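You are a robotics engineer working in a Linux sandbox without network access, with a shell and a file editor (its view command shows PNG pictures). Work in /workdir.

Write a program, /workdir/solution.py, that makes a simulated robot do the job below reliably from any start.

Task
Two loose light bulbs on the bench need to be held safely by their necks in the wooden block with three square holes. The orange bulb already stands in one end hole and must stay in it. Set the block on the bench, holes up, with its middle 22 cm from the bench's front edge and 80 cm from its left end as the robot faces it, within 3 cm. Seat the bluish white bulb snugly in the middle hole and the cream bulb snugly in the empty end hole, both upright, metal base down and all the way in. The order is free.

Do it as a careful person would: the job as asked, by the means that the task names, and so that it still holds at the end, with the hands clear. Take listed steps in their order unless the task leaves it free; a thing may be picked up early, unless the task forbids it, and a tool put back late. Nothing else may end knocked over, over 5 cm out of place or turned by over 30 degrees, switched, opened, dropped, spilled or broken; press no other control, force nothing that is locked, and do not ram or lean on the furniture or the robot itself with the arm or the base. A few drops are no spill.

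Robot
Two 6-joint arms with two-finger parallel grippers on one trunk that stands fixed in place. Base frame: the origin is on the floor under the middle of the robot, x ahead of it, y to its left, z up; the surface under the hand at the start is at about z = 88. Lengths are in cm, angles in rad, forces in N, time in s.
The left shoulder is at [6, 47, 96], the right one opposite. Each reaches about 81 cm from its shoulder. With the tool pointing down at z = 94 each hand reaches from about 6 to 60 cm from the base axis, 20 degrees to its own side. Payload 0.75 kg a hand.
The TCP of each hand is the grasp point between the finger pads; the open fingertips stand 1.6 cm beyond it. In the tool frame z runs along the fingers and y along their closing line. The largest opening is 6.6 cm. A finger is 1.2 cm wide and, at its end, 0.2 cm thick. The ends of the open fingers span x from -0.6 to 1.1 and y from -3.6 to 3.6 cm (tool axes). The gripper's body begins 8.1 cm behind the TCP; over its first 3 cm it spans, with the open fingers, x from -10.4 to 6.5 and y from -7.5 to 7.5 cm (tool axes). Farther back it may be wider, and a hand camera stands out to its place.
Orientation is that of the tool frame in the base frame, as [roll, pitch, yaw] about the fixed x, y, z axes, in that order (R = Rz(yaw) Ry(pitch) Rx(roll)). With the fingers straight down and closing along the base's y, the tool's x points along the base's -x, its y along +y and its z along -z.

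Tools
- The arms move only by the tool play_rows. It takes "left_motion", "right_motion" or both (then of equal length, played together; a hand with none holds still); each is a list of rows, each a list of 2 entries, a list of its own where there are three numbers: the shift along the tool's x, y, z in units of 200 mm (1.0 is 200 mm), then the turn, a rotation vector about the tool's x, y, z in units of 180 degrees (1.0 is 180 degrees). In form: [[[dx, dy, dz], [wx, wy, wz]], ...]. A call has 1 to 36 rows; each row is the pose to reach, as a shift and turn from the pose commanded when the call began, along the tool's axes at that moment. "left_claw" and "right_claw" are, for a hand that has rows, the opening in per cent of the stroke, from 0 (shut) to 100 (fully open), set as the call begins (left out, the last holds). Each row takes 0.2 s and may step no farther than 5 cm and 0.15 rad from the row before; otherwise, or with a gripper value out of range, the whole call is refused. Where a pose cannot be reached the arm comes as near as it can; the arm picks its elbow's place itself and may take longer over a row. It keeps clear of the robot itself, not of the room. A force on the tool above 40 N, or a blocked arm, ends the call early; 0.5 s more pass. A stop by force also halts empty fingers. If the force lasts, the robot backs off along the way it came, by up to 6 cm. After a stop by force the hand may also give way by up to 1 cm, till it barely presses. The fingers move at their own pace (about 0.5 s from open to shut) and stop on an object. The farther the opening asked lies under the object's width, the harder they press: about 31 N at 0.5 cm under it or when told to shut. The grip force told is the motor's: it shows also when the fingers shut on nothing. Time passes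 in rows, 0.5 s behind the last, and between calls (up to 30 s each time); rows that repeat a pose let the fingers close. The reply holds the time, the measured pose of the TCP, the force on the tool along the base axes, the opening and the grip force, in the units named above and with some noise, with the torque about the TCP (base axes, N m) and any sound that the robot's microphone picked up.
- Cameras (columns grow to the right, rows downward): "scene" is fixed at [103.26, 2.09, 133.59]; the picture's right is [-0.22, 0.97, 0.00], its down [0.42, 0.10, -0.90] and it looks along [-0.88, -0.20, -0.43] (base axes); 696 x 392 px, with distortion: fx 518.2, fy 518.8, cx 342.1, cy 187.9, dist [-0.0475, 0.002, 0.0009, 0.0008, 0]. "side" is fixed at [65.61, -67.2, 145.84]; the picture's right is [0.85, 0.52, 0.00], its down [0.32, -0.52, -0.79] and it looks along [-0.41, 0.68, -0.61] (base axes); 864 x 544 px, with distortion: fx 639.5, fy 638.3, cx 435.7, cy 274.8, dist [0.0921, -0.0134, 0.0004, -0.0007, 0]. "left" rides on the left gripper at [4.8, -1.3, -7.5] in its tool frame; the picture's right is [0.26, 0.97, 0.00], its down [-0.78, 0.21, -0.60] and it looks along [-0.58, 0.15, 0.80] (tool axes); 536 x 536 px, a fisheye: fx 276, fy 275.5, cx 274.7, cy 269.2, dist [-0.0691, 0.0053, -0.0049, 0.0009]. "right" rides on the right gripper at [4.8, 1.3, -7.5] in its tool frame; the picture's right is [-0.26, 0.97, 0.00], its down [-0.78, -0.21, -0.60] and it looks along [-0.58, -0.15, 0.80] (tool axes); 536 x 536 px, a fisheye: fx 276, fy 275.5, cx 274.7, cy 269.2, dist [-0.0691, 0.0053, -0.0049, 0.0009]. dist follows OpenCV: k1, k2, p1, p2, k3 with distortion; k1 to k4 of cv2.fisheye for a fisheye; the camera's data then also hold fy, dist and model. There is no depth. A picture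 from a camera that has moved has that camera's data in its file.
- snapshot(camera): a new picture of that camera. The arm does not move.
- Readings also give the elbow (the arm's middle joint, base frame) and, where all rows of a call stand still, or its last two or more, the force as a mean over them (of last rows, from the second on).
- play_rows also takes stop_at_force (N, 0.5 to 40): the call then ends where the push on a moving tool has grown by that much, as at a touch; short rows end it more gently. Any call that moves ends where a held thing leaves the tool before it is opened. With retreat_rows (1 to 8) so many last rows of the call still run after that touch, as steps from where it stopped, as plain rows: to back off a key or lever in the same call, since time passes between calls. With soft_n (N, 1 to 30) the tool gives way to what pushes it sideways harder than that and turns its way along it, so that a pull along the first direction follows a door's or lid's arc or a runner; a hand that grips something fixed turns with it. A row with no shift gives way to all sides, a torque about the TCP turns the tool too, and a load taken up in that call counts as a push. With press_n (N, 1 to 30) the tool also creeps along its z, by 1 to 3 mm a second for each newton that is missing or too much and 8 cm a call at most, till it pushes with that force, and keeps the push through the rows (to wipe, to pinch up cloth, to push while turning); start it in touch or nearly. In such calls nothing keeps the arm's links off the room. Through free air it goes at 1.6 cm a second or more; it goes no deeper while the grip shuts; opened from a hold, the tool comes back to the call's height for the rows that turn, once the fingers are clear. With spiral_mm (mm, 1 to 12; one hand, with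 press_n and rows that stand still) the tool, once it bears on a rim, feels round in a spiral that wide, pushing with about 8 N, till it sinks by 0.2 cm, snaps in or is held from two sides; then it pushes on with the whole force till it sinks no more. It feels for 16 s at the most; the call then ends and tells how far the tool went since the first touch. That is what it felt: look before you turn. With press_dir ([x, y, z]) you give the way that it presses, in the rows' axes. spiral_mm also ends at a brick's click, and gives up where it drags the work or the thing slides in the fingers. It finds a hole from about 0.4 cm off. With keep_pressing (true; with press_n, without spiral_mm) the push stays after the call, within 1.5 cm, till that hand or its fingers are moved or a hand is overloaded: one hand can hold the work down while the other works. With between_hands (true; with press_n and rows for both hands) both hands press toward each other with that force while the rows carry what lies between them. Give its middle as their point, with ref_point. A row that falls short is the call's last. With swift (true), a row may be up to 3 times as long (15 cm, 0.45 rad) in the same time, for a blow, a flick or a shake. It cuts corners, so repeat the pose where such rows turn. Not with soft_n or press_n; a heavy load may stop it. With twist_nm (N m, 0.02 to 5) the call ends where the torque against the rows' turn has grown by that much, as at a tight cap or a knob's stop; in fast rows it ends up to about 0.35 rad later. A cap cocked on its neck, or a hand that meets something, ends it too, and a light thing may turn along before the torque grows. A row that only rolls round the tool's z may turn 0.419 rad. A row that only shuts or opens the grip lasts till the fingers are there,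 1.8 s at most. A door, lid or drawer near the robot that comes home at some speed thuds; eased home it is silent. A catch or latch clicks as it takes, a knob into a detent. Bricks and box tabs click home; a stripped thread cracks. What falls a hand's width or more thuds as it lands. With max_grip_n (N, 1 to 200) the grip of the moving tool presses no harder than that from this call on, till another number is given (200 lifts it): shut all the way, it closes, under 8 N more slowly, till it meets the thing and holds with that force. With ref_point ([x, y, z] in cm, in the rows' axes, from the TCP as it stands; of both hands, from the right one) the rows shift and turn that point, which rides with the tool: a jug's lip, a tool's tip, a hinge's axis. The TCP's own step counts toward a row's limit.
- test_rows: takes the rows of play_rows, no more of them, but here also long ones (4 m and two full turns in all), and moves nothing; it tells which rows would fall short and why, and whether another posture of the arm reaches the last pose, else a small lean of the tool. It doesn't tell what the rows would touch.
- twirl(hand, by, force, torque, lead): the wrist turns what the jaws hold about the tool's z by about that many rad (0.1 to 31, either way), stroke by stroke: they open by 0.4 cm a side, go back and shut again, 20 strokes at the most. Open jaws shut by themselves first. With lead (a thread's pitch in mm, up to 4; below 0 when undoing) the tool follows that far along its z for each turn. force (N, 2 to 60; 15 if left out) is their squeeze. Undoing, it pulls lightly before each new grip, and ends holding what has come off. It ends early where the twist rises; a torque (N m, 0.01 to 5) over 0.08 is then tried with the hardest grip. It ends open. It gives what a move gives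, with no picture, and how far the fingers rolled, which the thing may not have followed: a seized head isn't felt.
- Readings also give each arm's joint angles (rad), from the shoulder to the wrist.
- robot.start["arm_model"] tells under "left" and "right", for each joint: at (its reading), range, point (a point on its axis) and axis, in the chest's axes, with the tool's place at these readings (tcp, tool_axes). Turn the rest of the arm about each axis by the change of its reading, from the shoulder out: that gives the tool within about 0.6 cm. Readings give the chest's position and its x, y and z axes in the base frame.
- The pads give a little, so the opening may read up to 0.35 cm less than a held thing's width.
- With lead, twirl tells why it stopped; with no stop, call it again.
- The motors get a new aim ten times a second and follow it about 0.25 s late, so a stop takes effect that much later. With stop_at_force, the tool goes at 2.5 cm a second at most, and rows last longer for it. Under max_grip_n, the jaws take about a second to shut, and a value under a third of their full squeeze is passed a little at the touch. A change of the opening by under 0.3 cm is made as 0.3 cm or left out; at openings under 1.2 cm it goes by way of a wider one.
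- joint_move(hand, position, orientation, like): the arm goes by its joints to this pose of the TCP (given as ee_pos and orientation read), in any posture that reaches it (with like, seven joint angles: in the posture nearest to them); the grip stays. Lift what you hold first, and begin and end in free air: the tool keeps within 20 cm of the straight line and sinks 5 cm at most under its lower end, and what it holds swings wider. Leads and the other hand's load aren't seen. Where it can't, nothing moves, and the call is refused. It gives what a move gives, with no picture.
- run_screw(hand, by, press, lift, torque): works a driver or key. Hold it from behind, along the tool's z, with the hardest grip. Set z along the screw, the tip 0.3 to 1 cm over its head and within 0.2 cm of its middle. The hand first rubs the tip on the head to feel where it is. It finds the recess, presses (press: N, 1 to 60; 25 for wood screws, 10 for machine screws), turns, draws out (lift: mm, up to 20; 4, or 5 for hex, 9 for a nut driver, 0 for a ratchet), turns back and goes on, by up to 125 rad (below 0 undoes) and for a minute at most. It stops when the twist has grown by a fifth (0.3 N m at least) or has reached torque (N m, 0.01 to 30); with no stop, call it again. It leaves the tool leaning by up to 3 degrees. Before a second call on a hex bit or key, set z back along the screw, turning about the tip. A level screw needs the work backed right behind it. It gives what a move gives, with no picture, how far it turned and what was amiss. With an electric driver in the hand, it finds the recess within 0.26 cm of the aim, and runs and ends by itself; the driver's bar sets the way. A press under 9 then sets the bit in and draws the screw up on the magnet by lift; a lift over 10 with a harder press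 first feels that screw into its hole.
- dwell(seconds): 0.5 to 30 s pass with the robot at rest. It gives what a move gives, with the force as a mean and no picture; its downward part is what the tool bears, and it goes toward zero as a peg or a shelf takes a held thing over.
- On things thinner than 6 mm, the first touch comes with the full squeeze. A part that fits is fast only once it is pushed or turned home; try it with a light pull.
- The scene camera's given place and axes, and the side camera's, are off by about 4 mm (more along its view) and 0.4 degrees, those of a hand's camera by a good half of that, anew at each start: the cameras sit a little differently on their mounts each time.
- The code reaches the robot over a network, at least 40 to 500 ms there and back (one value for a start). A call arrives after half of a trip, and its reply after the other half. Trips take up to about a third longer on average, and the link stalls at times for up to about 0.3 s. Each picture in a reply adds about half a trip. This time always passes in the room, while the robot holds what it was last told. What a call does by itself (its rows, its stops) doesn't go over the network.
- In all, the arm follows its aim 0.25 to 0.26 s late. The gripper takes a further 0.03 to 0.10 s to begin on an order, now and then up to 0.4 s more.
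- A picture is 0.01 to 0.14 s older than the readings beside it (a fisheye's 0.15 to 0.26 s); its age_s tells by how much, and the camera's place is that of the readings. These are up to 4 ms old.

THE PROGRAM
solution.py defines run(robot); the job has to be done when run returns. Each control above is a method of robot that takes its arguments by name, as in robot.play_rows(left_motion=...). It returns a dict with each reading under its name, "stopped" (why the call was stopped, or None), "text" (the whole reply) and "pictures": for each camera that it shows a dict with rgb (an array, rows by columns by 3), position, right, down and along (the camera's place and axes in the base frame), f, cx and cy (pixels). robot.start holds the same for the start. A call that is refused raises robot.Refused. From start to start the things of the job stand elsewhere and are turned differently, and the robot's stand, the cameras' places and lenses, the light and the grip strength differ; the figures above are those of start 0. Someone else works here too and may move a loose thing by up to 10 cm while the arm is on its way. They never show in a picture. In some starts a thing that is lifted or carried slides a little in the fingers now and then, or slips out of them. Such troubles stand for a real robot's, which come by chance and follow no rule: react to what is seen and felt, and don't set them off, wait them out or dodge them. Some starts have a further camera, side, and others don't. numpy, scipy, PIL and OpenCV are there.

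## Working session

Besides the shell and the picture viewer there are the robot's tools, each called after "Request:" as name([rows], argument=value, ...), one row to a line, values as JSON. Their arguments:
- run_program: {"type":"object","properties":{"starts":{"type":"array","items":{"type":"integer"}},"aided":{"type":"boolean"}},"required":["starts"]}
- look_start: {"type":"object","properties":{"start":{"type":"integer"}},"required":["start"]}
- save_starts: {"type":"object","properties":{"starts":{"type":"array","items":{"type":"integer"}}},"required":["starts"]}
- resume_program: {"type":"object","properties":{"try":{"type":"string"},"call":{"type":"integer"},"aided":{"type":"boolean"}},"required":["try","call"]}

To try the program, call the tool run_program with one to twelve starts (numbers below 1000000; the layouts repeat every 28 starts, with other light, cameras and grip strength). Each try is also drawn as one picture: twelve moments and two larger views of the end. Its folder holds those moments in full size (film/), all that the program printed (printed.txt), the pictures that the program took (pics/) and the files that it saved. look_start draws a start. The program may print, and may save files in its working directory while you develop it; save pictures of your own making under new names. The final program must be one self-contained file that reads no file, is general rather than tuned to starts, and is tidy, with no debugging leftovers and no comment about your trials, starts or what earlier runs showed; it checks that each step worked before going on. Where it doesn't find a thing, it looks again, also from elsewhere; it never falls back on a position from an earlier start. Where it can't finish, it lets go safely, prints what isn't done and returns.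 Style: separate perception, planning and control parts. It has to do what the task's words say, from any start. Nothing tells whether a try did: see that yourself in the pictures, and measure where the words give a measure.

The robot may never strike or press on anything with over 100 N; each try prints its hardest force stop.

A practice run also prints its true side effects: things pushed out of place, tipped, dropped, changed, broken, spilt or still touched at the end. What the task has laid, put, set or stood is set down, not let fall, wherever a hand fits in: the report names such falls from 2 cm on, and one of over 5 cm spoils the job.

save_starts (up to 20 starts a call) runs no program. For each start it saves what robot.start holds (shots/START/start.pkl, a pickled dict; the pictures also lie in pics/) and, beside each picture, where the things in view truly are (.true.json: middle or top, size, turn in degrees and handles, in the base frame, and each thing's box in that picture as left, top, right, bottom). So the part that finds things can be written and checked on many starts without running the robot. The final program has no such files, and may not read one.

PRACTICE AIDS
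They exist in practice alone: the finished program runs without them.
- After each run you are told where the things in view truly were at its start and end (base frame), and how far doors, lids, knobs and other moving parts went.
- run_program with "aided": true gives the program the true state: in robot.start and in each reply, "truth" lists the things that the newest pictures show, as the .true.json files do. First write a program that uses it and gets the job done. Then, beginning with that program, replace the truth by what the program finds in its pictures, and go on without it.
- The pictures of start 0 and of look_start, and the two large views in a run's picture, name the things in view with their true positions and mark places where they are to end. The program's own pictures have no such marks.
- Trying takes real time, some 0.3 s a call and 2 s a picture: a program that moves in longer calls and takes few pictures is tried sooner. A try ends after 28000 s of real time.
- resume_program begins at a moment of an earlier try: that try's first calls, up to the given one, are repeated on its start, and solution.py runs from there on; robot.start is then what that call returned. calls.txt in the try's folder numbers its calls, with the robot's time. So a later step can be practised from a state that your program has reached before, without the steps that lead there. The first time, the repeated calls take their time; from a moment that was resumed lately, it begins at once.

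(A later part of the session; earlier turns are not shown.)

```bash
cd /workdir && ls && wc -l parts/*.py && cat build.sh && python3 summ.py '022_*'
```

```text
build.sh
calib0.py
common.py
ctl.py
ctl2.py
ctl3.py
ctl4.py
dbg1.py
dev.py
explib.py
fake.py
gap.py
geo1.py
geo2.py
geo3.py
hand_err.py
hand_err2.py
inject_slip.py
mkreplay.py
mont.py
parts
parts_v1
parts_v2
parts_v3
parts_v4
pics
reg.py
replay.py
runs
shots
show.py
solution.py
start0
summ.py
survey.py
t1.py
t10.py
t11.py
t12.py
t13.py
t14.py
t15.py
t16.py
t17.py
t18.py
t19.py
t2.py
t20.py
t21.py
t22.py
t23.py
t24.py
t3.py
t4.py
t5.py
t6.py
t7.py
t8.py
t9.py
tile.py
tmp
   337 parts/a_geometry.py
   393 parts/b_vision.py
   181 parts/c_detect.py
   321 parts/d_world.py
   381 parts/e_plan.py
    97 parts/f_control.py
   375 parts/g_job.py
    93 parts/zz_debug.py
  2178 total
#!/bin/sh
cd /workdir
if [ "$1" = final ]; then cat parts/[a-z]_*.py > solution.py; else cat parts/[a-z]_*.py parts/zz_debug.py > solution.py; fi
python3 -c "import ast;ast.parse(open('/workdir/solution.py').read())" && wc -l solution.py
022_start57 t0 goal[0.3, 0.0] yaw74 z[93.8, 93.8, 93.8] hi[4, 5] L!DLPLP!LPLPC
      23 T elsewhere than planned for: orange
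      118 T a move was stopped (injected slip)
022_start63 t0 goal[0.2, 0.0] yaw90 z[93.8, 93.8, 93.8] hi[5, 4] LP!LPDLPLPDC
      49 T a move was stopped (injected slip)
022_start64 t0 goal[0.4, -0.1] yaw91 z[93.8, 93.8, 93.8] hi[4, 4] LPLP!DLPDC
      83 T a move was stopped (injected slip)
022_start65 t0 goal[0.1, -0.4] yaw91 z[93.8, 93.8, 93.8] hi[4, 5] LP!PDLPLP!P!!L!DL!DLP!PLPDC
      40 T the bulb has slid in the fingers
      148 T the bulb has slid in the fingers
      155 T a move was stopped (injected slip)
      202 T not found: cream
      207 T elsewhere than planned for: cream
      242 T not seen where expected: cream
      291 T the bulb has slid in the fingers
022_start66 t0 goal[0.0, -0.5] yaw75 z[93.8, 93.8, 93.8] hi[5, 4] L!LP!DLPC
      24 T elsewhere than planned for: cream
      52 T a move was stopped (injected slip)
022_start67 t998 goal[-0.1, -0.2] yaw75 z[91.2, 93.8, 93.8] hi[4, 4] LPDL!LP!!!!!!!G
      89 T elsewhere than planned for: bluish
      126 T a move was stopped (injected slip)
      173 T not found: bluish
      215 T not found: bluish
      257 T not found: bluish
      300 T not found: bluish
      343 T not found: bluish
      386 T not found: bluish
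```

```bash
cd /workdir && cat parts/g_job.py
```

```text
# ======================================================================================
# The job
# ======================================================================================

MOST_ROUNDS, MOST_REPEATS = 45, 5
SEARCH_SPOTS = [("left", 42, 12), ("right", 42, -22), ("left", 42, -8), ("right", 46, -4),
                ("left", 36, 30), ("right", 36, -40), ("left", 55, 10), ("right", 56, -25)]


class Job:
    """Looks, plans, takes the plan's first step, and so on till nothing is left to do."""

    def __init__(self, robot):
        self.machine = Machine(robot)
        self.arms = self.machine.arms
        self.world = World(self.arms, self.machine.fixed_cameras)
        self.parked = set()
        self.planned_for = {}
        self.bench_measured = False
        self.steps_taken = 0
        self.tried, self.setbacks = [], []

    @property
    def goal(self):
        return goal_of(**self.world.edges)

    def plan(self, **options):
        planner = Planner(self.arms, self.goal, self.steps_taken, self.setbacks)
        return planner.plan(self.world.things, self.world.grip, **options)

    # ---- moving and looking ----

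    def tool(self, hand):
        return self.world.true_tool(hand, self.machine.tool(hand))

    def grip_of(self, hand):
        return self.world.grip if self.world.grip and self.world.grip.hand == hand else None

    def by_nearness(self, point):
        return sorted(HANDS, key=lambda hand: (hand in self.parked, norm(self.arms[hand].shoulder - point)))

    def move(self, hand, waypoints, speed, corrections=1):
        self.parked.discard(hand)
        try:
            self.machine.follow(hand, [self.world.told_tool(hand, pose) for pose in waypoints], speed, corrections)
        finally:
            if self.grip_of(hand):
                self.world.carry(self.machine.tool(hand))

    def route(self, hand, end):
        grip = self.grip_of(hand)
        things = without(self.world.things, grip and grip.name)
        _, waypoints = plan_route(self.arms[hand], self.tool(hand), end, things, grip and grip.in_hand)
        if waypoints is None:
            raise Trouble("there is no free way for the arm")
        return waypoints[1:]

    def travel(self, hand, end):
        """Take the empty hand anywhere, with the other one out of its way."""
        self.park(*set(HANDS) - {hand})
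        self.move(hand, self.route(hand, end), FAST)

    def park(self, *hands):
        for hand in hands:
            if hand not in self.parked:
                self.move(hand, self.route(hand, parking_pose(self.arms[hand])), FAST, corrections=0)
                self.parked.add(hand)

    def look(self, camera):
        return self.world.update(self.machine.view(camera), camera)

    def look_from_afar(self):
        for camera in self.machine.fixed_cameras:
            if self.world.missing:
                self.look(camera)

    def go_to_look(self, hand, point, distance, tilt=25 * DEG):
        """Bring the hand's camera over a point; False if that is out of its reach."""
        pose = look_pose(self.arms[hand], np.asarray(point, float), distance, tilt)
        if pose is not None:
            self.travel(hand, pose)
        return pose is not None

    def watch(self, hand, *needed, slack=1.5):
        """Look with the hand, and make sure that the things are still where the plan has them."""
        seen = self.look(hand)
        if not seen >= set(needed):
            seen |= self.look(hand)
        held = self.world.grip and self.world.grip.name
        self.world.missing |= set(needed) - seen - {held}
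        self.look_from_afar()
        unseen = self.world.missing | set(needed) - seen
        if unseen:
            raise Trouble(f"not seen where expected: {', '.join(sorted(unseen))}")
        for name, pose in without(self.planned_for, held).items():
            now = self.world.things[name]
            if differs(now, pose, slack, 20 * DEG) or name == "block" and abs(wrapped(now.yaw - pose.yaw)) > 8 * DEG:
                raise Trouble(f"elsewhere than planned for: {name}")

    def close_in(self, hand, aim, needed, way, tolerance):
        """Move and look by turns, till the tool is in line with the pose that aim gives for the things
        as seen. Along the way that the tool goes next, it may be a little off."""
        for _ in range(4):
            self.move(hand, [aim()], SLOW, corrections=2)
            self.watch(hand, *needed)
            miss = aim() - self.tool(hand)
            off = max(norm(np.cross(miss[:3], way)), abs(miss[:3] @ way) / 3)
            if off < tolerance and norm(miss[3:]) < 3 * DEG:
                return
        if off > 2.5 * tolerance:
            raise Trouble("the hand doesn't get to its aim")

    # ---- finding the things and the goal ----

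    def find_missing(self):
        """Look with the fixed cameras, then with the hands from place to place, till all is found."""
        self.look_from_afar()
        if self.world.missing and self.world.grip:
            self.put_aside()
        if self.world.missing:
            self.park(*HANDS)
            self.look_from_afar()
        last_seen = [(self.by_nearness(pose.p)[0], *pose.p[:2])
                     for name, pose in self.world.things.items() if name in self.world.missing]
        for hand, x, y in last_seen + SEARCH_SPOTS:
            if self.world.missing and self.go_to_look(hand, [x, y, BENCH_Z + 4], 30):
                self.look(hand)
        if self.world.missing:
            raise Trouble(f"not found: {', '.join(sorted(self.world.missing))}")

    def sight_edge(self, name, near, distance):
        if not self.go_to_look("left", near, distance, 10 * DEG):
            return None, None
        view = self.machine.view("left")
        self.world.aim(view, "left")
        view.balance_on(near + level_grid((2, 24), (-35, -2), 0.7, 0))
        return view, find_bench_edge(view, name, near)

    def measure_edge(self, name, places):
        """Find an edge of the bench from high up at one of the places, and again from closer by."""
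        for x, y in places:
            view, far = self.sight_edge(name, np.array([x, y, BENCH_Z]), 38)
            if far is None:
                continue
            self.world.add_edge(name, far)
            self.world.update(view, "left", [name])
            for distance in (20, 28):
                view, near = self.sight_edge(name, self.world.edges[name].p, distance)
                if near is not None and norm(near.p - far.p) < 4 and name in self.world.update(view, "left", [name]):
                    return
        raise Trouble(f"the bench's {name} is not found")

    def measure_bench(self):
        """Check the left hand against the things that it can see, and measure the bench with it."""
        bulbs = [self.world.things[name].p for name in HOLE_OF]
        if self.go_to_look("left", min(bulbs, key=lambda p: norm(p - self.arms["left"].shoulder)), 22, 30 * DEG):
            self.look("left")
        self.measure_edge("front", [(30, 5), (30, 20), (36, 10)])
        self.measure_edge("corner", [(self.world.edges["front"].p[0], y) for y in (85, 70, 100)])
        self.bench_measured = True

    # ---- the steps ----

    def take(self, step):
        """Grip the step's thing, steering by the hand's camera."""
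        hand, name = step.hand, step.name
        planned, self.tried = self.world.things[name], [step.take]

        def aim(distance):
            now = self.world.things[name]
            tool = now @ planned.inverse() @ step.take if name == "block" else step.take.shifted(now.p - planned.p)
            return tool.backed(distance)

        self.travel(hand, hovering(aim(BACK_OFF)))
        self.watch(hand, name, slack=1.0)
        self.move(hand, [aim(BACK_OFF)], CARRY)
        self.watch(hand, name)
        self.close_in(hand, partial(aim, 3.8), [name], step.take.z, 0.22)
        self.move(hand, [aim(1.8)], SLOW)
        self.move(hand, [aim(0)], SLOW)
        self.machine.set_jaws(hand, 0, BLOCK_GRIP_N if name == "block" else BULB_GRIP_N)
        in_hand = self.tool(hand).inverse() @ self.world.things[name]
        self.world.grip = Grip(hand, name, in_hand if name == "block" else in_hand.shifted([0, -in_hand.p[1], 0]))
        if not self.holding():
            raise Trouble(f"the grip missed: {name}")

    def holding(self):
        least, most = GRIP_WIDTHS[self.world.grip.name]
        return least < self.machine.opening(self.world.grip.hand) < most

    def let_go(self):
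        """Open the hand, draw it back, and see that the thing has stayed."""
        hand, name = self.world.grip.hand, self.world.grip.name
        self.steps_taken += 1
        self.world.release()
        self.world.missing.add(name)
        self.machine.set_jaws(hand, 100, BLOCK_GRIP_N)
        self.move(hand, [self.tool(hand).backed(BACK_OFF)], SLOW, corrections=0)
        self.look(hand)

    def lift_bulb(self, step):
        self.take(step)
        self.watch(step.hand, step.name)
        self.move(step.hand, [self.tool(step.hand).shifted(CARRY_HEIGHT * UP)], SLOW)
        self.watch(step.hand, step.name)

    def put_bulb(self, step):
        """Carry the held bulb over its place, line it up, lower it till it stands, and let go."""
        hand, name, place = step.hand, step.name, step.path[-1]
        seat = is_seated({**self.world.things, name: place}, name)
        needed, depth = ([name, "block"], BLOCK_HEIGHT - PLATE) if seat else ([name], 0)
        self.tried = [place @ step.in_hand.inverse()]

        def target():
            return Pose(seated_bulb(self.world.things["block"], name).p, place.R) if seat else place

        def aim(height):
            if differs(self.world.grip.in_hand, step.in_hand, 1.0, 8 * DEG):
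                raise Trouble("the bulb has slid in the fingers")
            return target().shifted(height * UP) @ self.world.grip.in_hand.inverse()

        def in_hole():
            offset = foot_of(self.world.things[name]) - foot_of(target())
            return seat and offset[2] < depth - 0.3 and norm(offset[:2]) < 0.9

        if not in_hole():
            for leg in in_legs([self.tool(hand), *self.route(hand, aim(depth + CARRY_HEIGHT))]):
                self.move(hand, leg, CARRY)
                self.watch(hand, name)
                aim(0)
            self.close_in(hand, partial(aim, depth + 0.9), needed, UP, 0.15 if seat else 0.4)
        if seat:
            if not in_hole():
                self.move(hand, [aim(depth + 0.2)], SLOW)
            self.move(hand, [aim(depth - 0.8)], SLOW)
            self.watch(hand, *needed)
            if not in_hole():
                raise Trouble("the bulb's base didn't enter the hole")
        self.move(hand, [aim(0.5)], SLOW)
        for _ in range(3):
            self.move(hand, [aim(-0.15 if seat else -0.35)], SLOW, corrections=0)
            self.watch(hand, *needed)
            way_left = bulb_height(self.world.things[name]) - bulb_height(target())
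            if way_left < 0.15:
                break
        if way_left > 0.6 or differs(self.world.things[name], target(), 1.5, 7 * DEG):
            raise Trouble("the bulb doesn't come to rest as it should")
        self.let_go()

    def put_aside(self):
        """Stand the held bulb on a free place of the bench."""
        steps = self.plan(only_put_aside=True)
        if not steps:
            raise Trouble("there is no place for the bulb")
        missing, self.world.missing, self.planned_for = self.world.missing, set(), {}
        try:
            self.put_bulb(steps[0])
        finally:
            self.world.missing |= missing

    def drag_block(self, step):
        """Slide the block along the bench by one of its collars."""
        self.take(step)
        hand, hold = step.hand, self.world.grip.in_hand.inverse()
        self.planned_for = {name: pose for name, pose in self.world.things.items()
                            if name != "block" and not is_seated(self.world.things, name)}
        for leg in in_legs([self.world.things["block"], *step.path]):
            self.move(hand, [block @ hold for block in leg], 1.5 * SLOW)
            self.watch(hand)
            if not self.holding():
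                raise Trouble("the block slipped out")
        miss = step.path[-1].p - self.world.things["block"].p
        if 0.3 < norm(miss) < 3:
            self.move(hand, [self.tool(hand).shifted(miss)], SLOW)
        self.let_go()

    def recover(self):
        """After trouble: draw a bulb that is still held out of the block, or an empty hand back, and look."""
        grip = self.world.grip
        if grip and (grip.name == "block" or not self.holding()):
            self.let_go()
        elif grip:
            bulb = self.world.things[grip.name]
            rise = BLOCK_HEIGHT + 1.3 - bulb_height(bulb)
            if over_block(self.world.things["block"], bulb) and rise > 0.5:
                self.move(grip.hand, [self.tool(grip.hand).shifted(rise * UP)], SLOW)
        else:
            for hand in HANDS:
                if hand_gap(self.tool(hand), balls_of(self.world.things)) < 1.0:
                    self.move(hand, [self.tool(hand).backed(BACK_OFF / 2)], SLOW, corrections=0)
        for camera in self.machine.fixed_cameras:
            self.look(camera)

    # ---- the whole ----

    def check_result(self):
        """Look the block over from close by, clear the hands, and look once more."""
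        block = self.world.things["block"].p
        unseen = set(THINGS)
        for hand in self.by_nearness(block):
            if unseen and self.go_to_look(hand, block + 4 * UP, 28, 30 * DEG):
                unseen -= self.look(hand)
        self.park(*HANDS)
        for camera in self.machine.fixed_cameras:
            unseen -= self.look(camera)
        self.world.missing |= unseen
        return not self.world.missing and not undone(self.world.things, self.goal)

    def next_round(self):
        """Do the next thing that is due; True once all is done."""
        self.tried = []
        self.find_missing()
        if not self.bench_measured:
            self.measure_bench()
            return False
        grip = self.world.grip
        if not grip and not undone(self.world.things, self.goal):
            return self.check_result()
        self.planned_for = dict(self.world.things)
        steps = self.plan()
        if not steps:
            self.world.missing |= set(undone(self.world.things, self.goal)) - {grip and grip.name}
            raise Trouble("there is no way to reach the things")
        if steps[0].name == "block":
            self.drag_block(steps[0])
        else:
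            if not grip:
                self.lift_bulb(steps[0])
            self.put_bulb(steps[0])
        self.look(self.machine.fixed_cameras[0])
        return False

    def give_up(self):
        """Set down what is held, clear the hands, and tell what isn't done."""
        with suppress(Trouble):
            if self.world.grip:
                self.put_aside()
        with suppress(Trouble):
            if self.world.grip:
                hand, height = self.world.grip.hand, bulb_height(self.world.things[self.world.grip.name])
                self.move(hand, [self.tool(hand).shifted(-min(height, hand_height(self.tool(hand))) * UP)], SLOW)
        with suppress(Trouble):
            if self.world.grip:
                self.let_go()
        with suppress(Trouble):
            self.park(*HANDS)
        known = self.bench_measured and not self.world.missing
        left = undone(self.world.things, self.goal) if known else THINGS
        print(f"Not done, or not seen to be done: {', '.join(left) or 'the last check'}.")

    def run(self):
        for camera in self.machine.fixed_cameras:
            self.world.update(self.machine.view(camera, self.machine.robot.start), camera)
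        troubles = Counter()
        for _ in range(MOST_ROUNDS):
            try:
                if self.next_round():
                    print("Done: the bulbs are seated and the block is at its place.")
                    return
            except Trouble as trouble:
                print(f"Planning anew: {trouble}.")
                troubles[str(trouble)] += 1
                if troubles[str(trouble)] > 1:
                    self.setbacks += self.tried
                with suppress(Trouble):
                    self.recover()
                if max(troubles.values()) > MOST_REPEATS:
                    break
        self.give_up()


def run(robot):
    Job(robot).run()
```

```bash
cd /workdir && cat parts/d_world.py
```

```text
# ======================================================================================
# Perception: keeping track of the things and of the hands' true places
# ======================================================================================

THINGS, BENCH_EDGES = ("block", *HOLE_OF), ("front", "corner")
SHORT_SEARCH, LONG_SEARCH = (8, 5, 3, 3), (30, 20, 13, 9, 6, 4, 3, 3)
CLEAR_SUPPORT = 0.85
JOINT_ERRORS = np.array([2.0, 0.7, 0.9, 3.2, 2.4, 3.2]) * DEG
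HAND_FLEX = spread(0.22, 0.28, 0.5 * DEG, 0.5 * DEG)
CAMERA_MOUNTING = spread(0.5, 0.5, 0.4 * DEG, 0.4 * DEG)
PICTURE_NOISE = spread(0.05, 0.05, 0.06 * DEG, 0.06 * DEG)
ROUGH, TOUCHED, UNTOUCHED = (np.diag(spread(doubt, 0, 0, 5 * DEG * doubt) ** 2) for doubt in (2.5, 0.7, 0.04))


def is_perched(block, bulb):
    """Whether an upright bulb stands on top of a collar."""
    return over_block(block, bulb) and foot_of(bulb)[2] - BENCH_Z > BLOCK_HEIGHT - 1


def at_rest(name, pose, block):
    """The nearest pose in which the thing can rest, and the play that it has there."""
    x, y, _ = pose.p
    if name not in HOLE_OF:
        return on_bench(x, y, pose.yaw), spread(0.02 if name == "block" else 0.15, 0.02, 0.1 * DEG, 0.2 * DEG)
    if pose.lean > 60 * DEG and pose.p[2] < BENCH_Z + LYING_HEIGHT + 1.2:
        return lying_bulb(x, y, azimuth_of(-pose.z), min(pose.lean, LYING_LEAN)), spread(0.15, 0.2, 4 * DEG, 6 * DEG)
    if pose.lean > 10 * DEG:
        return pose, spread(0.4, 0.4, 8 * DEG, 8 * DEG)
    if block is None or not over_block(block, pose):
        return standing_bulb(x, y), spread(0.04, 0.04, 0.2 * DEG, 1e-3)
    if is_perched(block, pose):
        return standing_bulb(x, y).shifted(BLOCK_HEIGHT * UP), spread(0.1, 0.1, 1.5 * DEG, 1e-3)
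    return nearest_seat(block, pose.p), spread(0.25, 0.15, 1.5 * DEG, 1e-3)


def could_rest(name, things):
    """Whether a thing could rest about where it is put."""
    return norm(at_rest(name, things[name], things.get("block"))[0].p - things[name].p) < 1.3


def swings(in_hand, step):
    """A held bulb's pose, and those to which it can swing about the line between the fingers."""
    angles = sorted(np.arange(-70 * DEG, 71 * DEG, step), key=abs)
    return Pose(in_hand.p, turn(np.outer(angles, [0, 1, 0])) @ in_hand.R)


def fit_held(view, tool, others, name, guesses):
    """The held bulb's pose in the tool's frame that fits best, and its support; earlier guesses win ties."""
    world_view, view.pose = view.pose, tool.inverse() @ view.pose
    others = {other: tool.inverse() @ pose for other, pose in others.items()}
    best_merit, best = -np.inf, None
    for guess in guesses:
        things = fit(view, {**others, name: guess}, {name: np.array([0.35, 0.15, 0.35, 2 * DEG, 4 * DEG, 2 * DEG])},
                     LONG_SEARCH[2:] if view.fisheye else SHORT_SEARCH[1:])
        share, count = support(view, name, things)
        if count * (share - 0.5) > best_merit + 1.5:
            best_merit, best = count * (share - 0.5), (things[name], share * (count >= 25))
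    view.pose = world_view
    return best


def joint_doubt(arm):
    """The covariance of the joints' errors, which leave the fingertips nearly right in an easy posture."""
    covariance = np.diag(JOINT_ERRORS ** 2)
    shift = arm.jacobian(Pose(arm.shoulder + [45, 0, 0], pointing(0, 0)))[:3] @ np.sqrt(covariance)
    return np.sqrt(covariance) @ np.linalg.inv(np.eye(6) + shift.T @ shift / 0.45 ** 2) @ np.sqrt(covariance)


class Belief:
    """The joint covariance of named errors of six numbers each; pick selects one of them."""

    def __init__(self, names, covariance=0):
        size = 6 * len(names)
        self.pick = dict(zip(names, np.eye(size).reshape(-1, 6, size)))
        self.covariance = np.zeros((size, size)) + covariance

    def loosened(self, name, fresh, keep=0):
        """The belief after an error has kept only a share of itself and got a fresh part."""
        pick = self.pick[name]
        fade = np.eye(len(pick.T)) - (1 - keep) * pick.T @ pick
        return Belief(self.pick, fade @ self.covariance @ fade + pick.T @ fresh @ pick)


@dataclass
class Sighting:
    """A picture's account of the things and its "camera": what was expected and what was fitted, and
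    for each thing in view the supported share of its outline and the number of its points."""
    belief: Belief
    expected: dict
    fitted: dict
    shares: dict

    @property
    def seen(self):
        return [name for name, (share, _) in self.shares.items() if share >= GOOD_SUPPORT]

    @property
    def merit(self):
        return sum(count * max(share - 0.45, 0) for share, count in self.shares.values())


class World:
    """A Kalman filter for the places of the things and the errors of the joints, hands and cameras."""

    def __init__(self, arms, fixed_cameras):
        self.arms, self.things, self.edges = arms, {}, {}
        self.missing, self.grip = set(THINGS), None
        doubts = {**{("joints", hand): joint_doubt(arm) for hand, arm in arms.items()},
                  **dict.fromkeys(HANDS, np.diag(HAND_FLEX ** 2)),
                  **dict.fromkeys(fixed_cameras, np.diag(CAMERA_MOUNTING ** 2))}
        self.errors = {name: np.zeros(6) for name in doubts}
        self.belief = Belief([*doubts, *THINGS, *BENCH_EDGES])
        for name, doubt in doubts.items():
            self.belief = self.belief.loosened(name, doubt)
        self.looked_from = {}

    def true_tool(self, hand, told):
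        arm = self.arms[hand]
        return arm.tools(arm.postures(told) + self.errors["joints", hand]) + self.errors[hand]

    def told_tool(self, hand, true):
        arm = self.arms[hand]
        return arm.tools(arm.postures(true + -self.errors[hand]) - self.errors["joints", hand])

    def carry(self, told):
        """Move the held thing along with the hand."""
        name = self.grip.name
        pose = self.true_tool(self.grip.hand, told) @ self.grip.in_hand
        self.things = (with_block_at(self.things, on_bench(*pose.p[:2], pose.yaw)) if name == "block"
                       else {**self.things, name: pose})
        self.belief = self.belief.loosened(name, TOUCHED)

    def release(self):
        """Take it that the held thing has come to rest."""
        self.grip = None
        self._adopt(self.things)

    def aim(self, view, camera):
        """Give a view the pose that its camera is believed to have."""
        view.pose = (self.true_tool(camera, view.tool) @ view.tool.inverse() @ view.told if camera in HANDS
                     else view.told + self.errors[camera])

    def add_edge(self, name, pose):
        self.edges[name] = pose
        self.belief = self.belief.loosened(name, ROUGH)

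    def update(self, view, camera, edges=()):
        """Take in a picture, and the named edges of the bench in it; returns the names that it shows."""
        self._let_time_pass(view, camera)
        edges = {name: self.edges[name] for name in edges}
        sighting = self._track(view, camera, edges, {})
        unclear = (self.missing | set(sighting.shares)) & set(THINGS) - {*sighting.seen, self._held_bulb()}
        found = self._detect(view, sighting.fitted, unclear) if unclear else {}
        if found:
            sighting = max(sighting, self._track(view, camera, edges, found), key=lambda other: other.merit)
        seen = set(sighting.seen)
        if seen:
            self._take_in(view, camera, sighting)
        if camera in HANDS:
            self.missing |= {name for name, (share, count) in sighting.shares.items()
                             if name in THINGS and share < 0.35 and count >= 60}
        self.missing -= seen
        if self.grip and self.grip.hand == camera:
            seen |= self._measure_grip(view, seen)
        elif self._held_bulb() in self.missing:
            self._measure_swing(view)
        return seen

    def _held_bulb(self):
        return self.grip.name if self.grip and self.grip.name in HOLE_OF else None

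    def _let_time_pass(self, view, camera):
        """A hand flexes anew as it moves, and a thing may have crept."""
        if camera in HANDS:
            step = view.tool - self.looked_from.get(camera, view.tool)
            keep = 0.95 * np.exp(-norm(step[:3]) / 40 - norm(step[3:]) / 1.5)
            self.errors[camera] = keep * self.errors[camera]
            self.belief = self.belief.loosened(camera, (1 - keep ** 2) * np.diag(HAND_FLEX ** 2), keep)
            self.looked_from[camera] = view.tool
        for name in self.things:
            self.belief = self.belief.loosened(name, UNTOUCHED, keep=1)

    def _linear_model(self, view, camera, poses, names):
        """How the camera's and the named things' poses depend on the errors, and their own spreads."""
        pick = self.belief.pick
        rows, spreads = [pick[camera]], {"camera": PICTURE_NOISE}
        if camera in HANDS:
            joints = self.arms[camera].jacobian(view.tool) @ pick["joints", camera]
            rows = [lever(view.told.p - view.tool.p) @ (joints + pick[camera])]
        for name in names:
            rides = name in HOLE_OF and "block" in poses and is_seated(poses, name)
            rows.append(lever(poses[name].p - poses["block"].p) @ pick["block"] if rides else pick[name])
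            spreads[name] = at_rest(name, poses[name], poses.get("block"))[1]
        return np.vstack(rows), spreads

    def _track(self, view, camera, edges, found):
        """Fit the camera and the things in view together, searching ever wider till all fits well."""
        belief, things = self.belief, self._with({**edges, **found})
        for name in found:
            belief = belief.loosened(name, ROUGH)
        self.aim(view, camera)
        expected = {**things, "camera": view.pose}

        def in_view(poses):
            return [name for name in without(poses, self._held_bulb())
                    if (not view.fisheye or norm(poses[name].p - view.pose.p) < HAND_SIGHT)
                    and len(visible_outline(view, name, poses).points) >= (50 if name == "block" else 28)]

        def attempt(names, reaches, slack):
            view.pose = expected["camera"]
            rows, spreads = self._linear_model(view, camera, things, names)
            spreads.update({name: spreads[name] + spread(slack, 0, 0, 5 * DEG * slack) for name in names})
            fitted = fit(view, things, spreads, reaches, rows @ belief.covariance @ rows.T) if names else things
            shares = {name: support(view, name, fitted) if could_rest(name, fitted) else (0, 0)
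                      for name in in_view(fitted) if name in names}
            return Sighting(belief, expected, {**fitted, "camera": view.pose}, shares)

        names, wide = in_view(things), LONG_SEARCH if view.fisheye else LONG_SEARCH[2:]
        best = attempt(names, SHORT_SEARCH, 0)
        for slack in (0, 1.0):
            if any(share < CLEAR_SUPPORT for share, _ in best.shares.values()):
                best = max(best, attempt(names, wide, slack), key=lambda sighting: sighting.merit)
        view.pose = best.fitted["camera"] if best.seen else expected["camera"]
        return best

    def _take_in(self, view, camera, sighting):
        """The filter's update. Where a picture is much likelier with one thing moved, it has been moved."""
        names = ["camera", *sighting.seen]
        view.pose = sighting.fitted["camera"]
        equations, offsets, weights = edge_equations(view, without(sighting.fitted, "camera"), names, 3)
        weighted = equations.T * weights / (1 + offsets ** 2)
        information = weighted @ equations
        drift = np.concatenate([sighting.fitted[name] - sighting.expected[name] for name in names])
        pull = information @ drift + weighted @ offsets
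        rows, spreads = self._linear_model(view, camera, sighting.expected, sighting.seen)

        def explained(belief, surprise):
            covariance = rows @ belief.covariance @ rows.T + np.diag(np.concatenate(list(spreads.values())) ** 2)
            gain = np.linalg.inv(np.eye(len(pull)) + information @ covariance)
            steps = covariance @ gain @ pull
            return (pull @ steps + np.linalg.slogdet(gain)[1]) / 2 - surprise, belief, gain, steps

        accounts = [explained(sighting.belief, 0)]
        accounts += [explained(sighting.belief.loosened(name, ROUGH), 5) for name in sighting.seen]
        _, belief, gain, steps = max(accounts, key=lambda account: account[0])
        link = belief.covariance @ rows.T
        change = dict(zip(belief.pick, (link @ gain @ pull).reshape(-1, 6)))
        self.belief = Belief(belief.pick, belief.covariance - link @ gain @ information @ link.T)
        self.errors = {name: error + change[name] for name, error in self.errors.items()}
        poses = {name: pose + change[name] for name, pose in {**self.things, **self.edges}.items()
                 if name in BENCH_EDGES or name == "block" or "block" not in self.things or not is_seated(self.things, name)}
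        poses.update({name: sighting.expected[name] + step for name, step in zip(names, steps.reshape(-1, 6))})
        view.pose = poses.pop("camera")
        if camera in HANDS:
            self.errors[camera] = np.zeros(6)
            self.errors[camera] = view.true_tool() - self.true_tool(camera, view.tool)
        self._adopt(poses)

    def _with(self, poses):
        """The things with some of them at new poses, all at rest but a held bulb."""
        things, poses = self.things, without(poses, self._held_bulb())
        if "block" in poses:
            block = at_rest("block", poses["block"], None)[0]
            things = with_block_at(things, block) if "block" in things else {**things, "block": block}
        return {**things, **{name: at_rest(name, pose, things.get("block"))[0] for name, pose in poses.items()}}

    def _adopt(self, poses):
        poses = self._with(poses)
        self.things = without(poses, *BENCH_EDGES)
        self.edges.update(without(poses, *THINGS))

    def _detect(self, view, things, unclear):
        """Seek the unclear things afresh. The orange bulb alone doesn't tell whether it has left its hole."""
        block = None if "block" in unclear else things["block"]
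        bulbs = find_bulbs(view, block)
        found = {name: pose for name, pose in bulbs.items() if name in unclear}
        for name, pose in found.items():
            if pose.lean <= 10 * DEG and not (block is not None and is_perched(block, pose)):
                found[name] = Pose(at_height(view, pose.p, GLOBE_HEIGHT + PLATE * (name == "orange")))
        if "block" in unclear and "orange" in bulbs:
            block = find_block(view, bulbs)
            return without(found, "orange") if block is None else {**found, "block": block}
        return found

    def _measure_grip(self, view, seen):
        """Find how the held thing sits in the hand; returns its name if the picture shows that. A bulb
        that has swung till its globe hides its base counts as missing."""
        name, before, tool = self.grip.name, self.grip.in_hand, view.true_tool()
        if name == "block":
            self.grip.in_hand = tool.inverse() @ self.things["block"]
            return set()
        others = {other: self.things[other] for other in seen & {"block"}}
        in_hand, share = fit_held(view, tool, others, name, [before])
        if share < CLEAR_SUPPORT or not shows_base(in_hand):
            end_on = Pose(before.p, turn_onto(UP, CAMERA_IN_TOOL - before.p))
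            slides = level_grid((-1.6, 1.7), (-0.8, 1.7), 0.8, 0).reshape(-1, 3)[:, [0, 2, 1]]
            globe, _ = fit_held(view, tool, others, name, end_on.shifted(slides))
            in_hand, share = fit_held(view, tool, others, name, [before, *swings(Pose(globe.p, before.R), 10 * DEG)])
        if share < GOOD_SUPPORT:
            return set()
        self.grip.in_hand = in_hand
        self.carry(view.tool)
        if shows_base(in_hand):
            self.missing.discard(name)
        elif differs(in_hand, before, 0.5, 8 * DEG):
            self.missing.add(name)
        return {name}

    def _measure_swing(self, view):
        """Look for the base of the held bulb where the hand's own camera doesn't see it."""
        name, before = self.grip.name, self.grip.in_hand
        tool = self.things[name] @ before.inverse()
        guesses = [guess for guess in swings(before, 5 * DEG) if not shows_base(guess)]
        in_hand, share = fit_held(view, tool, without(self.things, name), name, guesses or [before])
        things = {**self.things, name: tool @ in_hand}
        if share > GOOD_SUPPORT and supported_stem(view, name, things) >= 18:
            self.grip.in_hand = Pose(before.p, in_hand.R)
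            self.things[name] = tool @ self.grip.in_hand
            self.missing.discard(name)
```

```bash
cd /workdir && cat parts/c_detect.py; cat runs/022_start57/log.txt | head -40
```

```text
# ======================================================================================
# Perception: finding things of which nothing is known yet
# ======================================================================================

WORK_AREA = np.array([[12.0, -65.0], [85.0, 65.0]])
RING = 9
GOOD_SUPPORT = 0.6
HAND_SIGHT = 50.0
GLASS = {  # the least and the most warmth and greenness
    "bluish": np.array([[-0.06, -0.04], [0.05, -0.006]]),
    "cream": np.array([[0.06, -0.025], [0.3, 0.03]]),
    "orange": np.array([[0.42, 0.015], [1.1, 0.12]])}


def ring_scores(image, free):
    """For each pixel, how well the edges around it follow a circle of RING pixels."""
    smooth = cv2.GaussianBlur(image * CHANNEL_WEIGHTS, (0, 0), 0.7)
    dx, dy = (cv2.Sobel(smooth, cv2.CV_32F, *order) / 8 for order in ((1, 0), (0, 1)))
    xx, yy, xy = (dx * dx).sum(2), (dy * dy).sum(2), (dx * dy).sum(2)
    weight = cv2.erode(free, np.ones((3, 3))) / (np.maximum(xx + yy, 0.8 * cv2.blur(xx + yy, (5, 5))) + 0.008 ** 2)
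    y, x = np.mgrid[-RING - 2:RING + 3, -RING - 2:RING + 3].astype(np.float32)
    ring, angle = np.exp(-0.5 * ((np.hypot(x, y) - RING) / 0.6) ** 2), 2 * np.arctan2(y, x)
    ring = ring * (ring > 0.01) / ring.sum()
    score = (cv2.filter2D((xx - yy) * weight, -1, ring * np.cos(angle))
             + cv2.filter2D(2 * xy * weight, -1, ring * np.sin(angle)))
    return score / np.maximum(cv2.blur(free, ring.shape), 0.7)


def globe_candidates(view, count=4):
    """Names and centres of round things of a globe's size and colour just over the bench.
    They are sought in a stereographic copy of the picture, where every ball is a circle."""
    scale = 2 * view.focal[0]
    half = np.array(view.free.shape[::-1]) * (0.6 if view.fisheye else 0.5)
    a, b = np.meshgrid(*(np.arange(-int(h), int(h)) / scale for h in half))
    pixels = view.lens(np.stack([2 * a, 2 * b, 1 - a * a - b * b], -1))
    image, free = sample(view.image, pixels), sample(view.free, pixels)
    found = []
    for radius in 11 * 1.055 ** np.arange(40 if view.fisheye else 26):
        small, small_free = (cv2.resize(layer, None, fx=RING / radius, fy=RING / radius, interpolation=cv2.INTER_AREA)
                             for layer in (image, free))
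        score = ring_scores(small, small_free)
        rows, columns = np.nonzero((score > 0.3) & (score == cv2.dilate(score, np.ones((5, 5)))))
        middle = ((np.column_stack([columns, rows]) + 0.5) * radius / RING - 0.5 - half.astype(int)) / scale
        near, far = (2 * np.arctan(norm(middle) + side * radius / scale) for side in (-1, 1))
        off_axis = (near + far)[:, None] / 2
        rays = np.hstack([unit(middle) * np.sin(off_axis), np.cos(off_axis)])
        found += zip(score[rows, columns], view.pose.place(rays * GLOBE / np.sin((far - near)[:, None] / 2)))
    globes, eye = [], view.pose.p
    for _, centre in sorted(found, key=lambda entry: -entry[0]):
        distance = norm(centre - eye)
        if (LYING_HEIGHT - height_slack(view, centre) < centre[2] - BENCH_Z < GLOBE_HEIGHT + height_slack(view, centre)
                and np.all((WORK_AREA[0] < centre[:2]) & (centre[:2] < WORK_AREA[1]))
                and (distance < HAND_SIGHT or not view.fisheye)
                and not any(norm(np.cross(unit(other - eye), centre - eye)) < 0.8
                            and abs(norm(other - eye) / distance - 1) < 0.13 for _, other in globes)):
            name = glass_colour(view, Pose(centre))
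            if name and sum(name == other for other, _ in globes) < count:
                globes.append((name, centre))
    return globes


def height_slack(view, centre):
    return 2.0 + 0.12 * (view.pose.p[2] - centre[2])


def glass_colour(view, bulb):
    """The name of the bulb's colour; None where its upper part is no smooth glass of such a colour."""
    disc = level_grid((-0.78, 0.79), (-0.78, 0.79), 0.13, 0).reshape(-1, 3)
    disc = disc[norm(disc) < 0.78]
    skin = (disc + np.outer(np.sqrt(1 - norm(disc) ** 2), UP)) @ turn_onto(UP, unit(view.pose.p - bulb.p)).T
    pixels = view.project(bulb.p + GLOBE * skin)
    shown = view.sees(pixels) & (skin @ bulb.z > -0.4)
    if shown.sum() < 20:
        return None
    skin, colours = skin[shown], sample(view.image, pixels[shown])
    shading = np.hstack([skin, skin ** 2, skin * np.roll(skin, 1, 1)])
    roughness = np.abs(colours[:, 0] - shading @ np.linalg.lstsq(shading, colours[:, 0], rcond=None)[0])
    brightness, *tint = np.median(colours, 0) + 1e-6
    if brightness < 0.6 or np.percentile(roughness, 85) > 0.09 * brightness:
        return None
    return next((name for name, (low, high) in GLASS.items()
                 if np.all((low * brightness < tint) & (tint < high * brightness))), None)


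def at_height(view, point, height):
    """The point moved along its line of sight to this height over the bench."""
    eye = view.pose.p
    return eye + (point - eye) * np.clip((BENCH_Z + height - eye[2]) / (point[2] - eye[2] - 1e-9), 0.8, 1.25)


def lying_guesses(view, centre):
    """The two ways of lying with the globe here in which the neck's sides best follow edges."""
    azimuths = np.arange(0, 360, 6) * DEG
    axes = np.cos(LYING_LEAN) * UP - np.sin(LYING_LEAN) * np.array([level(azimuth) for azimuth in azimuths])
    heights = np.linspace(0.5, 5.5, 8)
    sideways = unit(np.cross(axes, centre - view.pose.p))[:, None, None] * np.array([-1, 1])[:, None, None]
    points = (centre + axes[:, None, None] * (heights - GLOBE_HEIGHT)[:, None]
              + sideways * np.interp(heights, *PROFILE.T)[:, None])
    along, across = (np.broadcast_to(a, points.shape).reshape(-1, 3) for a in (axes[:, None, None], sideways))
    sides = Outline(points.reshape(-1, 3), along, across, np.full(len(along), ANY_EDGE))
    offsets, clearness = find_edges(view, *pixel_normals(view, sides), sides.kinds, NEAR_REACH)
    pixels_per_cm = view.focal[0] / norm(centre - view.pose.p)
    score = (clearness / (1 + (offsets / (0.2 * pixels_per_cm)) ** 2)).reshape(len(axes), -1).sum(1)
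    score *= score == ndimage.maximum_filter1d(score, 7, mode="wrap")
    return [Pose(centre, lying_bulb(0, 0, azimuths[k]).R) for k in np.argsort(-score)[:2]]


def leaning_guesses(block, centre):
    """The way of leaning in a hole with the globe here, if there is one."""
    hole = foot_of(nearest_seat(block, centre)) + (BLOCK_HEIGHT - PLATE) / 2 * UP
    bulb = Pose(centre, turn_onto(UP, unit(centre - hole)))
    return [bulb] if 10 * DEG < bulb.lean < 40 * DEG else []


def bulbs_at(view, name, centre, block):
    """The standing, leaning or lying bulbs that explain a globe, each with its merit."""
    def near(height):
        return abs(centre[2] - BENCH_Z - height) < height_slack(view, centre)

    def start(height):
        return centre if view.fisheye else at_height(view, centre, height)

    guesses = [Pose(start(GLOBE_HEIGHT))] if near(GLOBE_HEIGHT) else []
    if guesses and block is not None:
        guesses += leaning_guesses(block, guesses[0].p)
    if name == "orange" and block is None:
        block = Pose(start(GLOBE_HEIGHT) - [0, 0, PLATE + GLOBE_HEIGHT])
    elif near(LYING_HEIGHT):
        guesses += lying_guesses(view, start(LYING_HEIGHT))
    for guess in guesses:
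        things = {name: guess} if block is None else {name: guess, "block": block}
        things = fit(view, things, {name: spread(2.0, 1.5 if view.fisheye else 0.5, (5 if guess.lean else 3) * DEG, 6 * DEG)}, (8, 5, 3, 3))
        share, count = support(view, name, things)
        if share > GOOD_SUPPORT and count >= (55 if guess.lean else 28) and glass_colour(view, things[name]) == name:
            yield count * (share - 0.5), name, things[name]


def find_bulbs(view, block=None):
    """The bulbs in the picture, by name."""
    found = [entry for name, centre in globe_candidates(view) for entry in bulbs_at(view, name, centre, block)]
    return {name: bulb for _, name, bulb in sorted(found, key=lambda entry: entry[0])}


def find_block(view, bulbs):
    """The block, as the stretch of wood that leads away from under the orange bulb."""
    anchor = at_height(view, bulbs["orange"].p, PLATE + GLOBE_HEIGHT)
    spots = np.array([[x + a, b, BLOCK_HEIGHT] for x in HOLE_OF.values()
                      for a in (-2.2, 0, 2.2) for b in (-2.2, 0, 2.2)])
    guesses = [on_bench(*(anchor - HOLE_OF["orange"] * level(yaw))[:2], yaw) for yaw in np.arange(0, 360, 3) * DEG]
    pixels = view.project(np.array([guess.place(spots) for guess in guesses]))
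    wood = np.sum((woodiness(sample(view.image, pixels)) - 0.5) * view.sees(pixels), 1)
    guess = guesses[np.argmax(ndimage.gaussian_filter1d(wood, 1.5, mode="wrap"))]
    things = fit(view, {**bulbs, "block": guess}, {"block": spread(1.5, 1.0, 3 * DEG, 8 * DEG)},
                 (20, 14, 10, 7, 5, 3, 3) if view.fisheye else (10, 7, 5, 3, 3))
    share, count = support(view, "block", things)
    return things["block"] if share > GOOD_SUPPORT and count >= 80 else None


def benchlike(view, points):
    """1 at the points where the picture has the bench top's colour, -1 where not, 0 where it ends."""
    pixels = view.project(points)
    brightness, warmth, greenness = np.moveaxis(sample(view.image, pixels), -1, 0)
    alike = (np.abs(brightness - 1) < 0.35) & (np.abs(warmth) < 0.08) & (np.abs(greenness) < 0.05)
    return view.sees(pixels) * (2.0 * alike - 1)


def find_bench_edge(view, name, near):
    """The "front" or "corner" of the bench top near a point, where its colour ends on its level.
    Things on the bench leave some of that colour beyond them; the true corner leaves none."""
    shape = OUTLINE_OF[name](Pose([0, 0, 0]), None)[::3]
    beyond = level_grid((1, 22), (2, 14), 2.0, 0).reshape(-1, 3)[:None if name == "corner" else 0]
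    places = near + level_grid((-24, 24), (-24, 24) if name == "corner" else (0, 0.1), 0.8, 0).reshape(-1, 1, 3)
    inside, outside = (benchlike(view, places + shape.points + side * shape.across) for side in (1.2, -1.2))
    stray = np.maximum(benchlike(view, places + beyond), 0).sum(1)
    guess = Pose(places[np.argmax(((inside - outside) * np.abs(inside * outside)).sum(1) - 2 * stray), 0])
    things = fit(view, {name: guess}, {name: spread(2.0, 1e-3, 1e-4, 4 * DEG)}, (20, 14, 10, 7, 5, 3))
    share, count = support(view, name, things)
    runs_on = np.sum(benchlike(view, things[name].place(beyond)) > 0) > 3
    return things[name] if share > 0.45 and count >= 40 and not runs_on else None
[  0     0] mount {'left': '[-0.22 -0.25 0.41]', 'right': '[-0.06 0.16 -0.13]'}
[  0     0]   look scene 4.7s bl[45.5 -7.6 89.4]y90e[-0.3 -0.4 0.0]-0 or[45.5 0.4 93.8]e[-0.3 -0.4 0.0] cr[32.4 -24.6 93.3]e[-0.4 -0.5 0.0] bl[42.9 21.0 93.3]e[-0.1 -0.3 0.0] 
[  0     0]   look side 1.3s bl[45.7 -7.6 89.4]y90e[-0.1 -0.4 0.0]-0 or[45.7 0.4 93.8]e[-0.1 -0.4 0.0] cr[32.7 -24.5 93.3]e[-0.1 -0.4 0.0] bl[42.9 21.0 93.3]e[-0.1 -0.3 0.0] 
[  3    14]    moved left [36.9 25.2 107.4] az-36 tilt30 miss[-0.02 -0.01 0.15] F[3 -4 -3]
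[  4    14]   look left 0.1s bl[43.0 21.1 93.3]e[0.0 -0.2 0.0]  J[-0.8 0.1 -0.1 1.4 -0.6 1.9] flex[-0.0 -0.0 -0.0]
[  6    18]    moved left [23.0 17.5 114.1] az-62 tilt19 miss[-0.07 -0.07 -0.03] F[-5 9 -10]
[  7    18]  edge front ('[25.1 5.0 88.0]', '-0.3')
[  7    18]   look left 3.8s or[45.7 0.3 93.4]l34e[-0.1 -0.5 -0.4] bl[43.0 21.1 93.3]e[0.0 -0.2 0.0]  J[-0.6 0.1 -0.1 1.1 -0.6 2.4] flex[-0.0 -0.0 -0.0]
[  9    25]    moved left [23.2 8.8 104.0] az-74 tilt9 miss[0.08 0.08 0.12] F[-1 2 -7]
[ 10    25]  edge front ('[25.1 5.0 88.0]', '-0.6')
[ 10    25]   look left 0.2s bl[45.8 -7.4 89.4]y90e[-0.0 -0.2 0.0]-0 cr[32.7 -24.3 93.3]e[-0.1 -0.2 0.0] bl[43.0 21.3 93.3]e[0.0 -0.0 0.0]  J[-0.6 -0.1 -0.1 1.3 -0.6 1.9] flex[-0.0 -0.1 -0.1]
[ 13    36]    moved left [20.9 76.4 116.1] az55 tilt9 miss[0.00 -0.03 0.19] F[0 1 -6]
[ 14    36]  edge corner ('[25.3 84.9 88.0]', '-0.0')
[ 14    36]   look left 0.1s   J[-0.6 -0.1 -0.1 1.2 -0.6 1.9] flex[-0.0 -0.0 -0.0]
[ 16    40]    moved left [23.5 81.1 104.1] az57 tilt10 miss[-0.02 0.01 0.02] F[2 1 7]
[ 17    40]  edge corner ('[25.4 84.8 88.0]', '-0.1')
[ 17    40]   look left 0.1s   J[-0.6 -0.1 -0.1 1.2 -0.6 2.0] flex[-0.0 0.0 0.0]
[ 17    40] GOAL [47.1 4.8 88.0] -0.2
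[ 17    40] PLAN 13.4s right orange c4.6 take [47.3 -0.3 95.5] az30 tilt41 to [45.8 0.6 96.3] | right block c2.7 take [45.8 -16.6 90.8] az90 tilt35 to [47.1 4.8 88.0] | left bluish c3.9 take [43.3 21.4 95.9] az42 tilt55 to [47.1 4.8 96.3] | right cream c2.5 take [32.9 -24.2 95.8] az12 tilt45 to [45.0 -3.0 96.3]
[ 17    40] LIFT_BULB
[ 17    40] TAKE
[ 22    67]    moved right [43.4 -2.5 105.2] az29 tilt41 miss[-0.04 -0.10 0.26] F[12 19 4]
[ 23    67]   look right 0.6s bl[45.7 -7.5 89.4]y90e[-0.1 -0.3 0.0]-0 or[45.2 1.4 93.8]l30e[-0.6 0.6 0.0]  J[1.0 -0.0 0.3 -3.1 0.5 -1.5] flex[0.0 0.0 0.1]
[ 23    67] TROUBLE elsewhere than planned for: orange
[ 23    67] RECOVER
[ 24    67]   look scene 4.1s bl[45.7 -7.4 89.4]y90e[-0.1 -0.2 0.0]-0 or[45.2 0.3 93.4]l19e[-0.6 -0.5 -0.4] cr[32.6 -24.4 93.3]e[-0.2 -0.3 0.0] bl[43.0 21.2 93.3]e[-0.0 -0.1 0.0] 
[ 25    67]   look side 0.8s bl[45.7 -7.4 89.4]y90e[-0.1 -0.2 0.0]-0 or[45.7 0.6 93.8]e[-0.1 -0.2 0.0] cr[32.6 -24.3 93.3]e[-0.2 -0.2 0.0] bl[43.0 21.2 93.3]e[-0.0 -0.1 0.0] 
[ 25    67] PLAN 6.9s right block c2.7 take [45.7 -16.6 90.8] az90 tilt35 to [47.1 4.7 88.0] | left bluish c4.0 take [43.1 20.9 95.8] az-66 tilt45 to [47.1 4.7 96.3] | right cream c2.5 take [32.9 -24.3 95.8] az12 tilt45 to [45.0 -3.0 96.3]
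[ 25    67] DRAG_BLOCK
[ 25    67] TAKE
[ 27    85]    moved right [46.0 -20.7 104.7] az89 tilt38 miss[-0.02 0.11 -0.17] F[-11 -6 -1]
[ 28    85]   look right 0.6s bl[45.7 -7.4 89.4]y90e[-0.1 -0.2 0.0]-0 or[45.7 0.6 93.8]e[-0.1 -0.2 0.0]  J[1.4 -0.1 0.2 -4.0 0.5 -0.7] flex[-0.0 0.0 -0.2]
[ 30    89]    moved right [46.4 -20.6 97.2] az88 tilt38 miss[-0.04 -0.03 0.24] F[15 5 1]
[ 31    89]   look right 0.7s bl[45.7 -7.4 89.4]y90e[-0.1 -0.2 0.0]-0 or[45.8 0.6 93.8]e[-0.0 -0.2 0.0]  J[1.4 -0.1 0.2 -4.0 0.5 -0.8] flex[-0.0 -0.0 -0.1]
[ 33    92]    moved right [46.5 -18.8 94.7] az88 tilt38 miss[-0.03 -0.02 0.02] F[3 0 6]
[ 34    92]   look right 0.7s bl[45.7 -7.4 89.4]y90e[-0.1 -0.2 0.0]-0 or[45.7 0.6 93.8]e[-0.1 -0.2 0.0] bl[43.0 21.2 93.3]e[-0.0 -0.1 0.0]  J[1.4 -0.1 0.2 -4.0 0.5 -0.8] flex[-0.0 -0.0 -0.1]
[ 35    94]    moved right [46.4 -17.7 93.1] az88 tilt38 miss[0.07 0.03 -0.02] F[1 -1 6]
[ 37    97]    moved right [46.5 -16.6 91.4] az88 tilt38 miss[-0.04 -0.06 0.14] F[17 7 -3]
[ 38    99]    jaws right 5.98 F[11 5 0]
[ 40   102]    moved right [46.1 -11.0 91.4] az82 tilt38 miss[-0.04 -0.07 -0.00] F[16 7 0]
```

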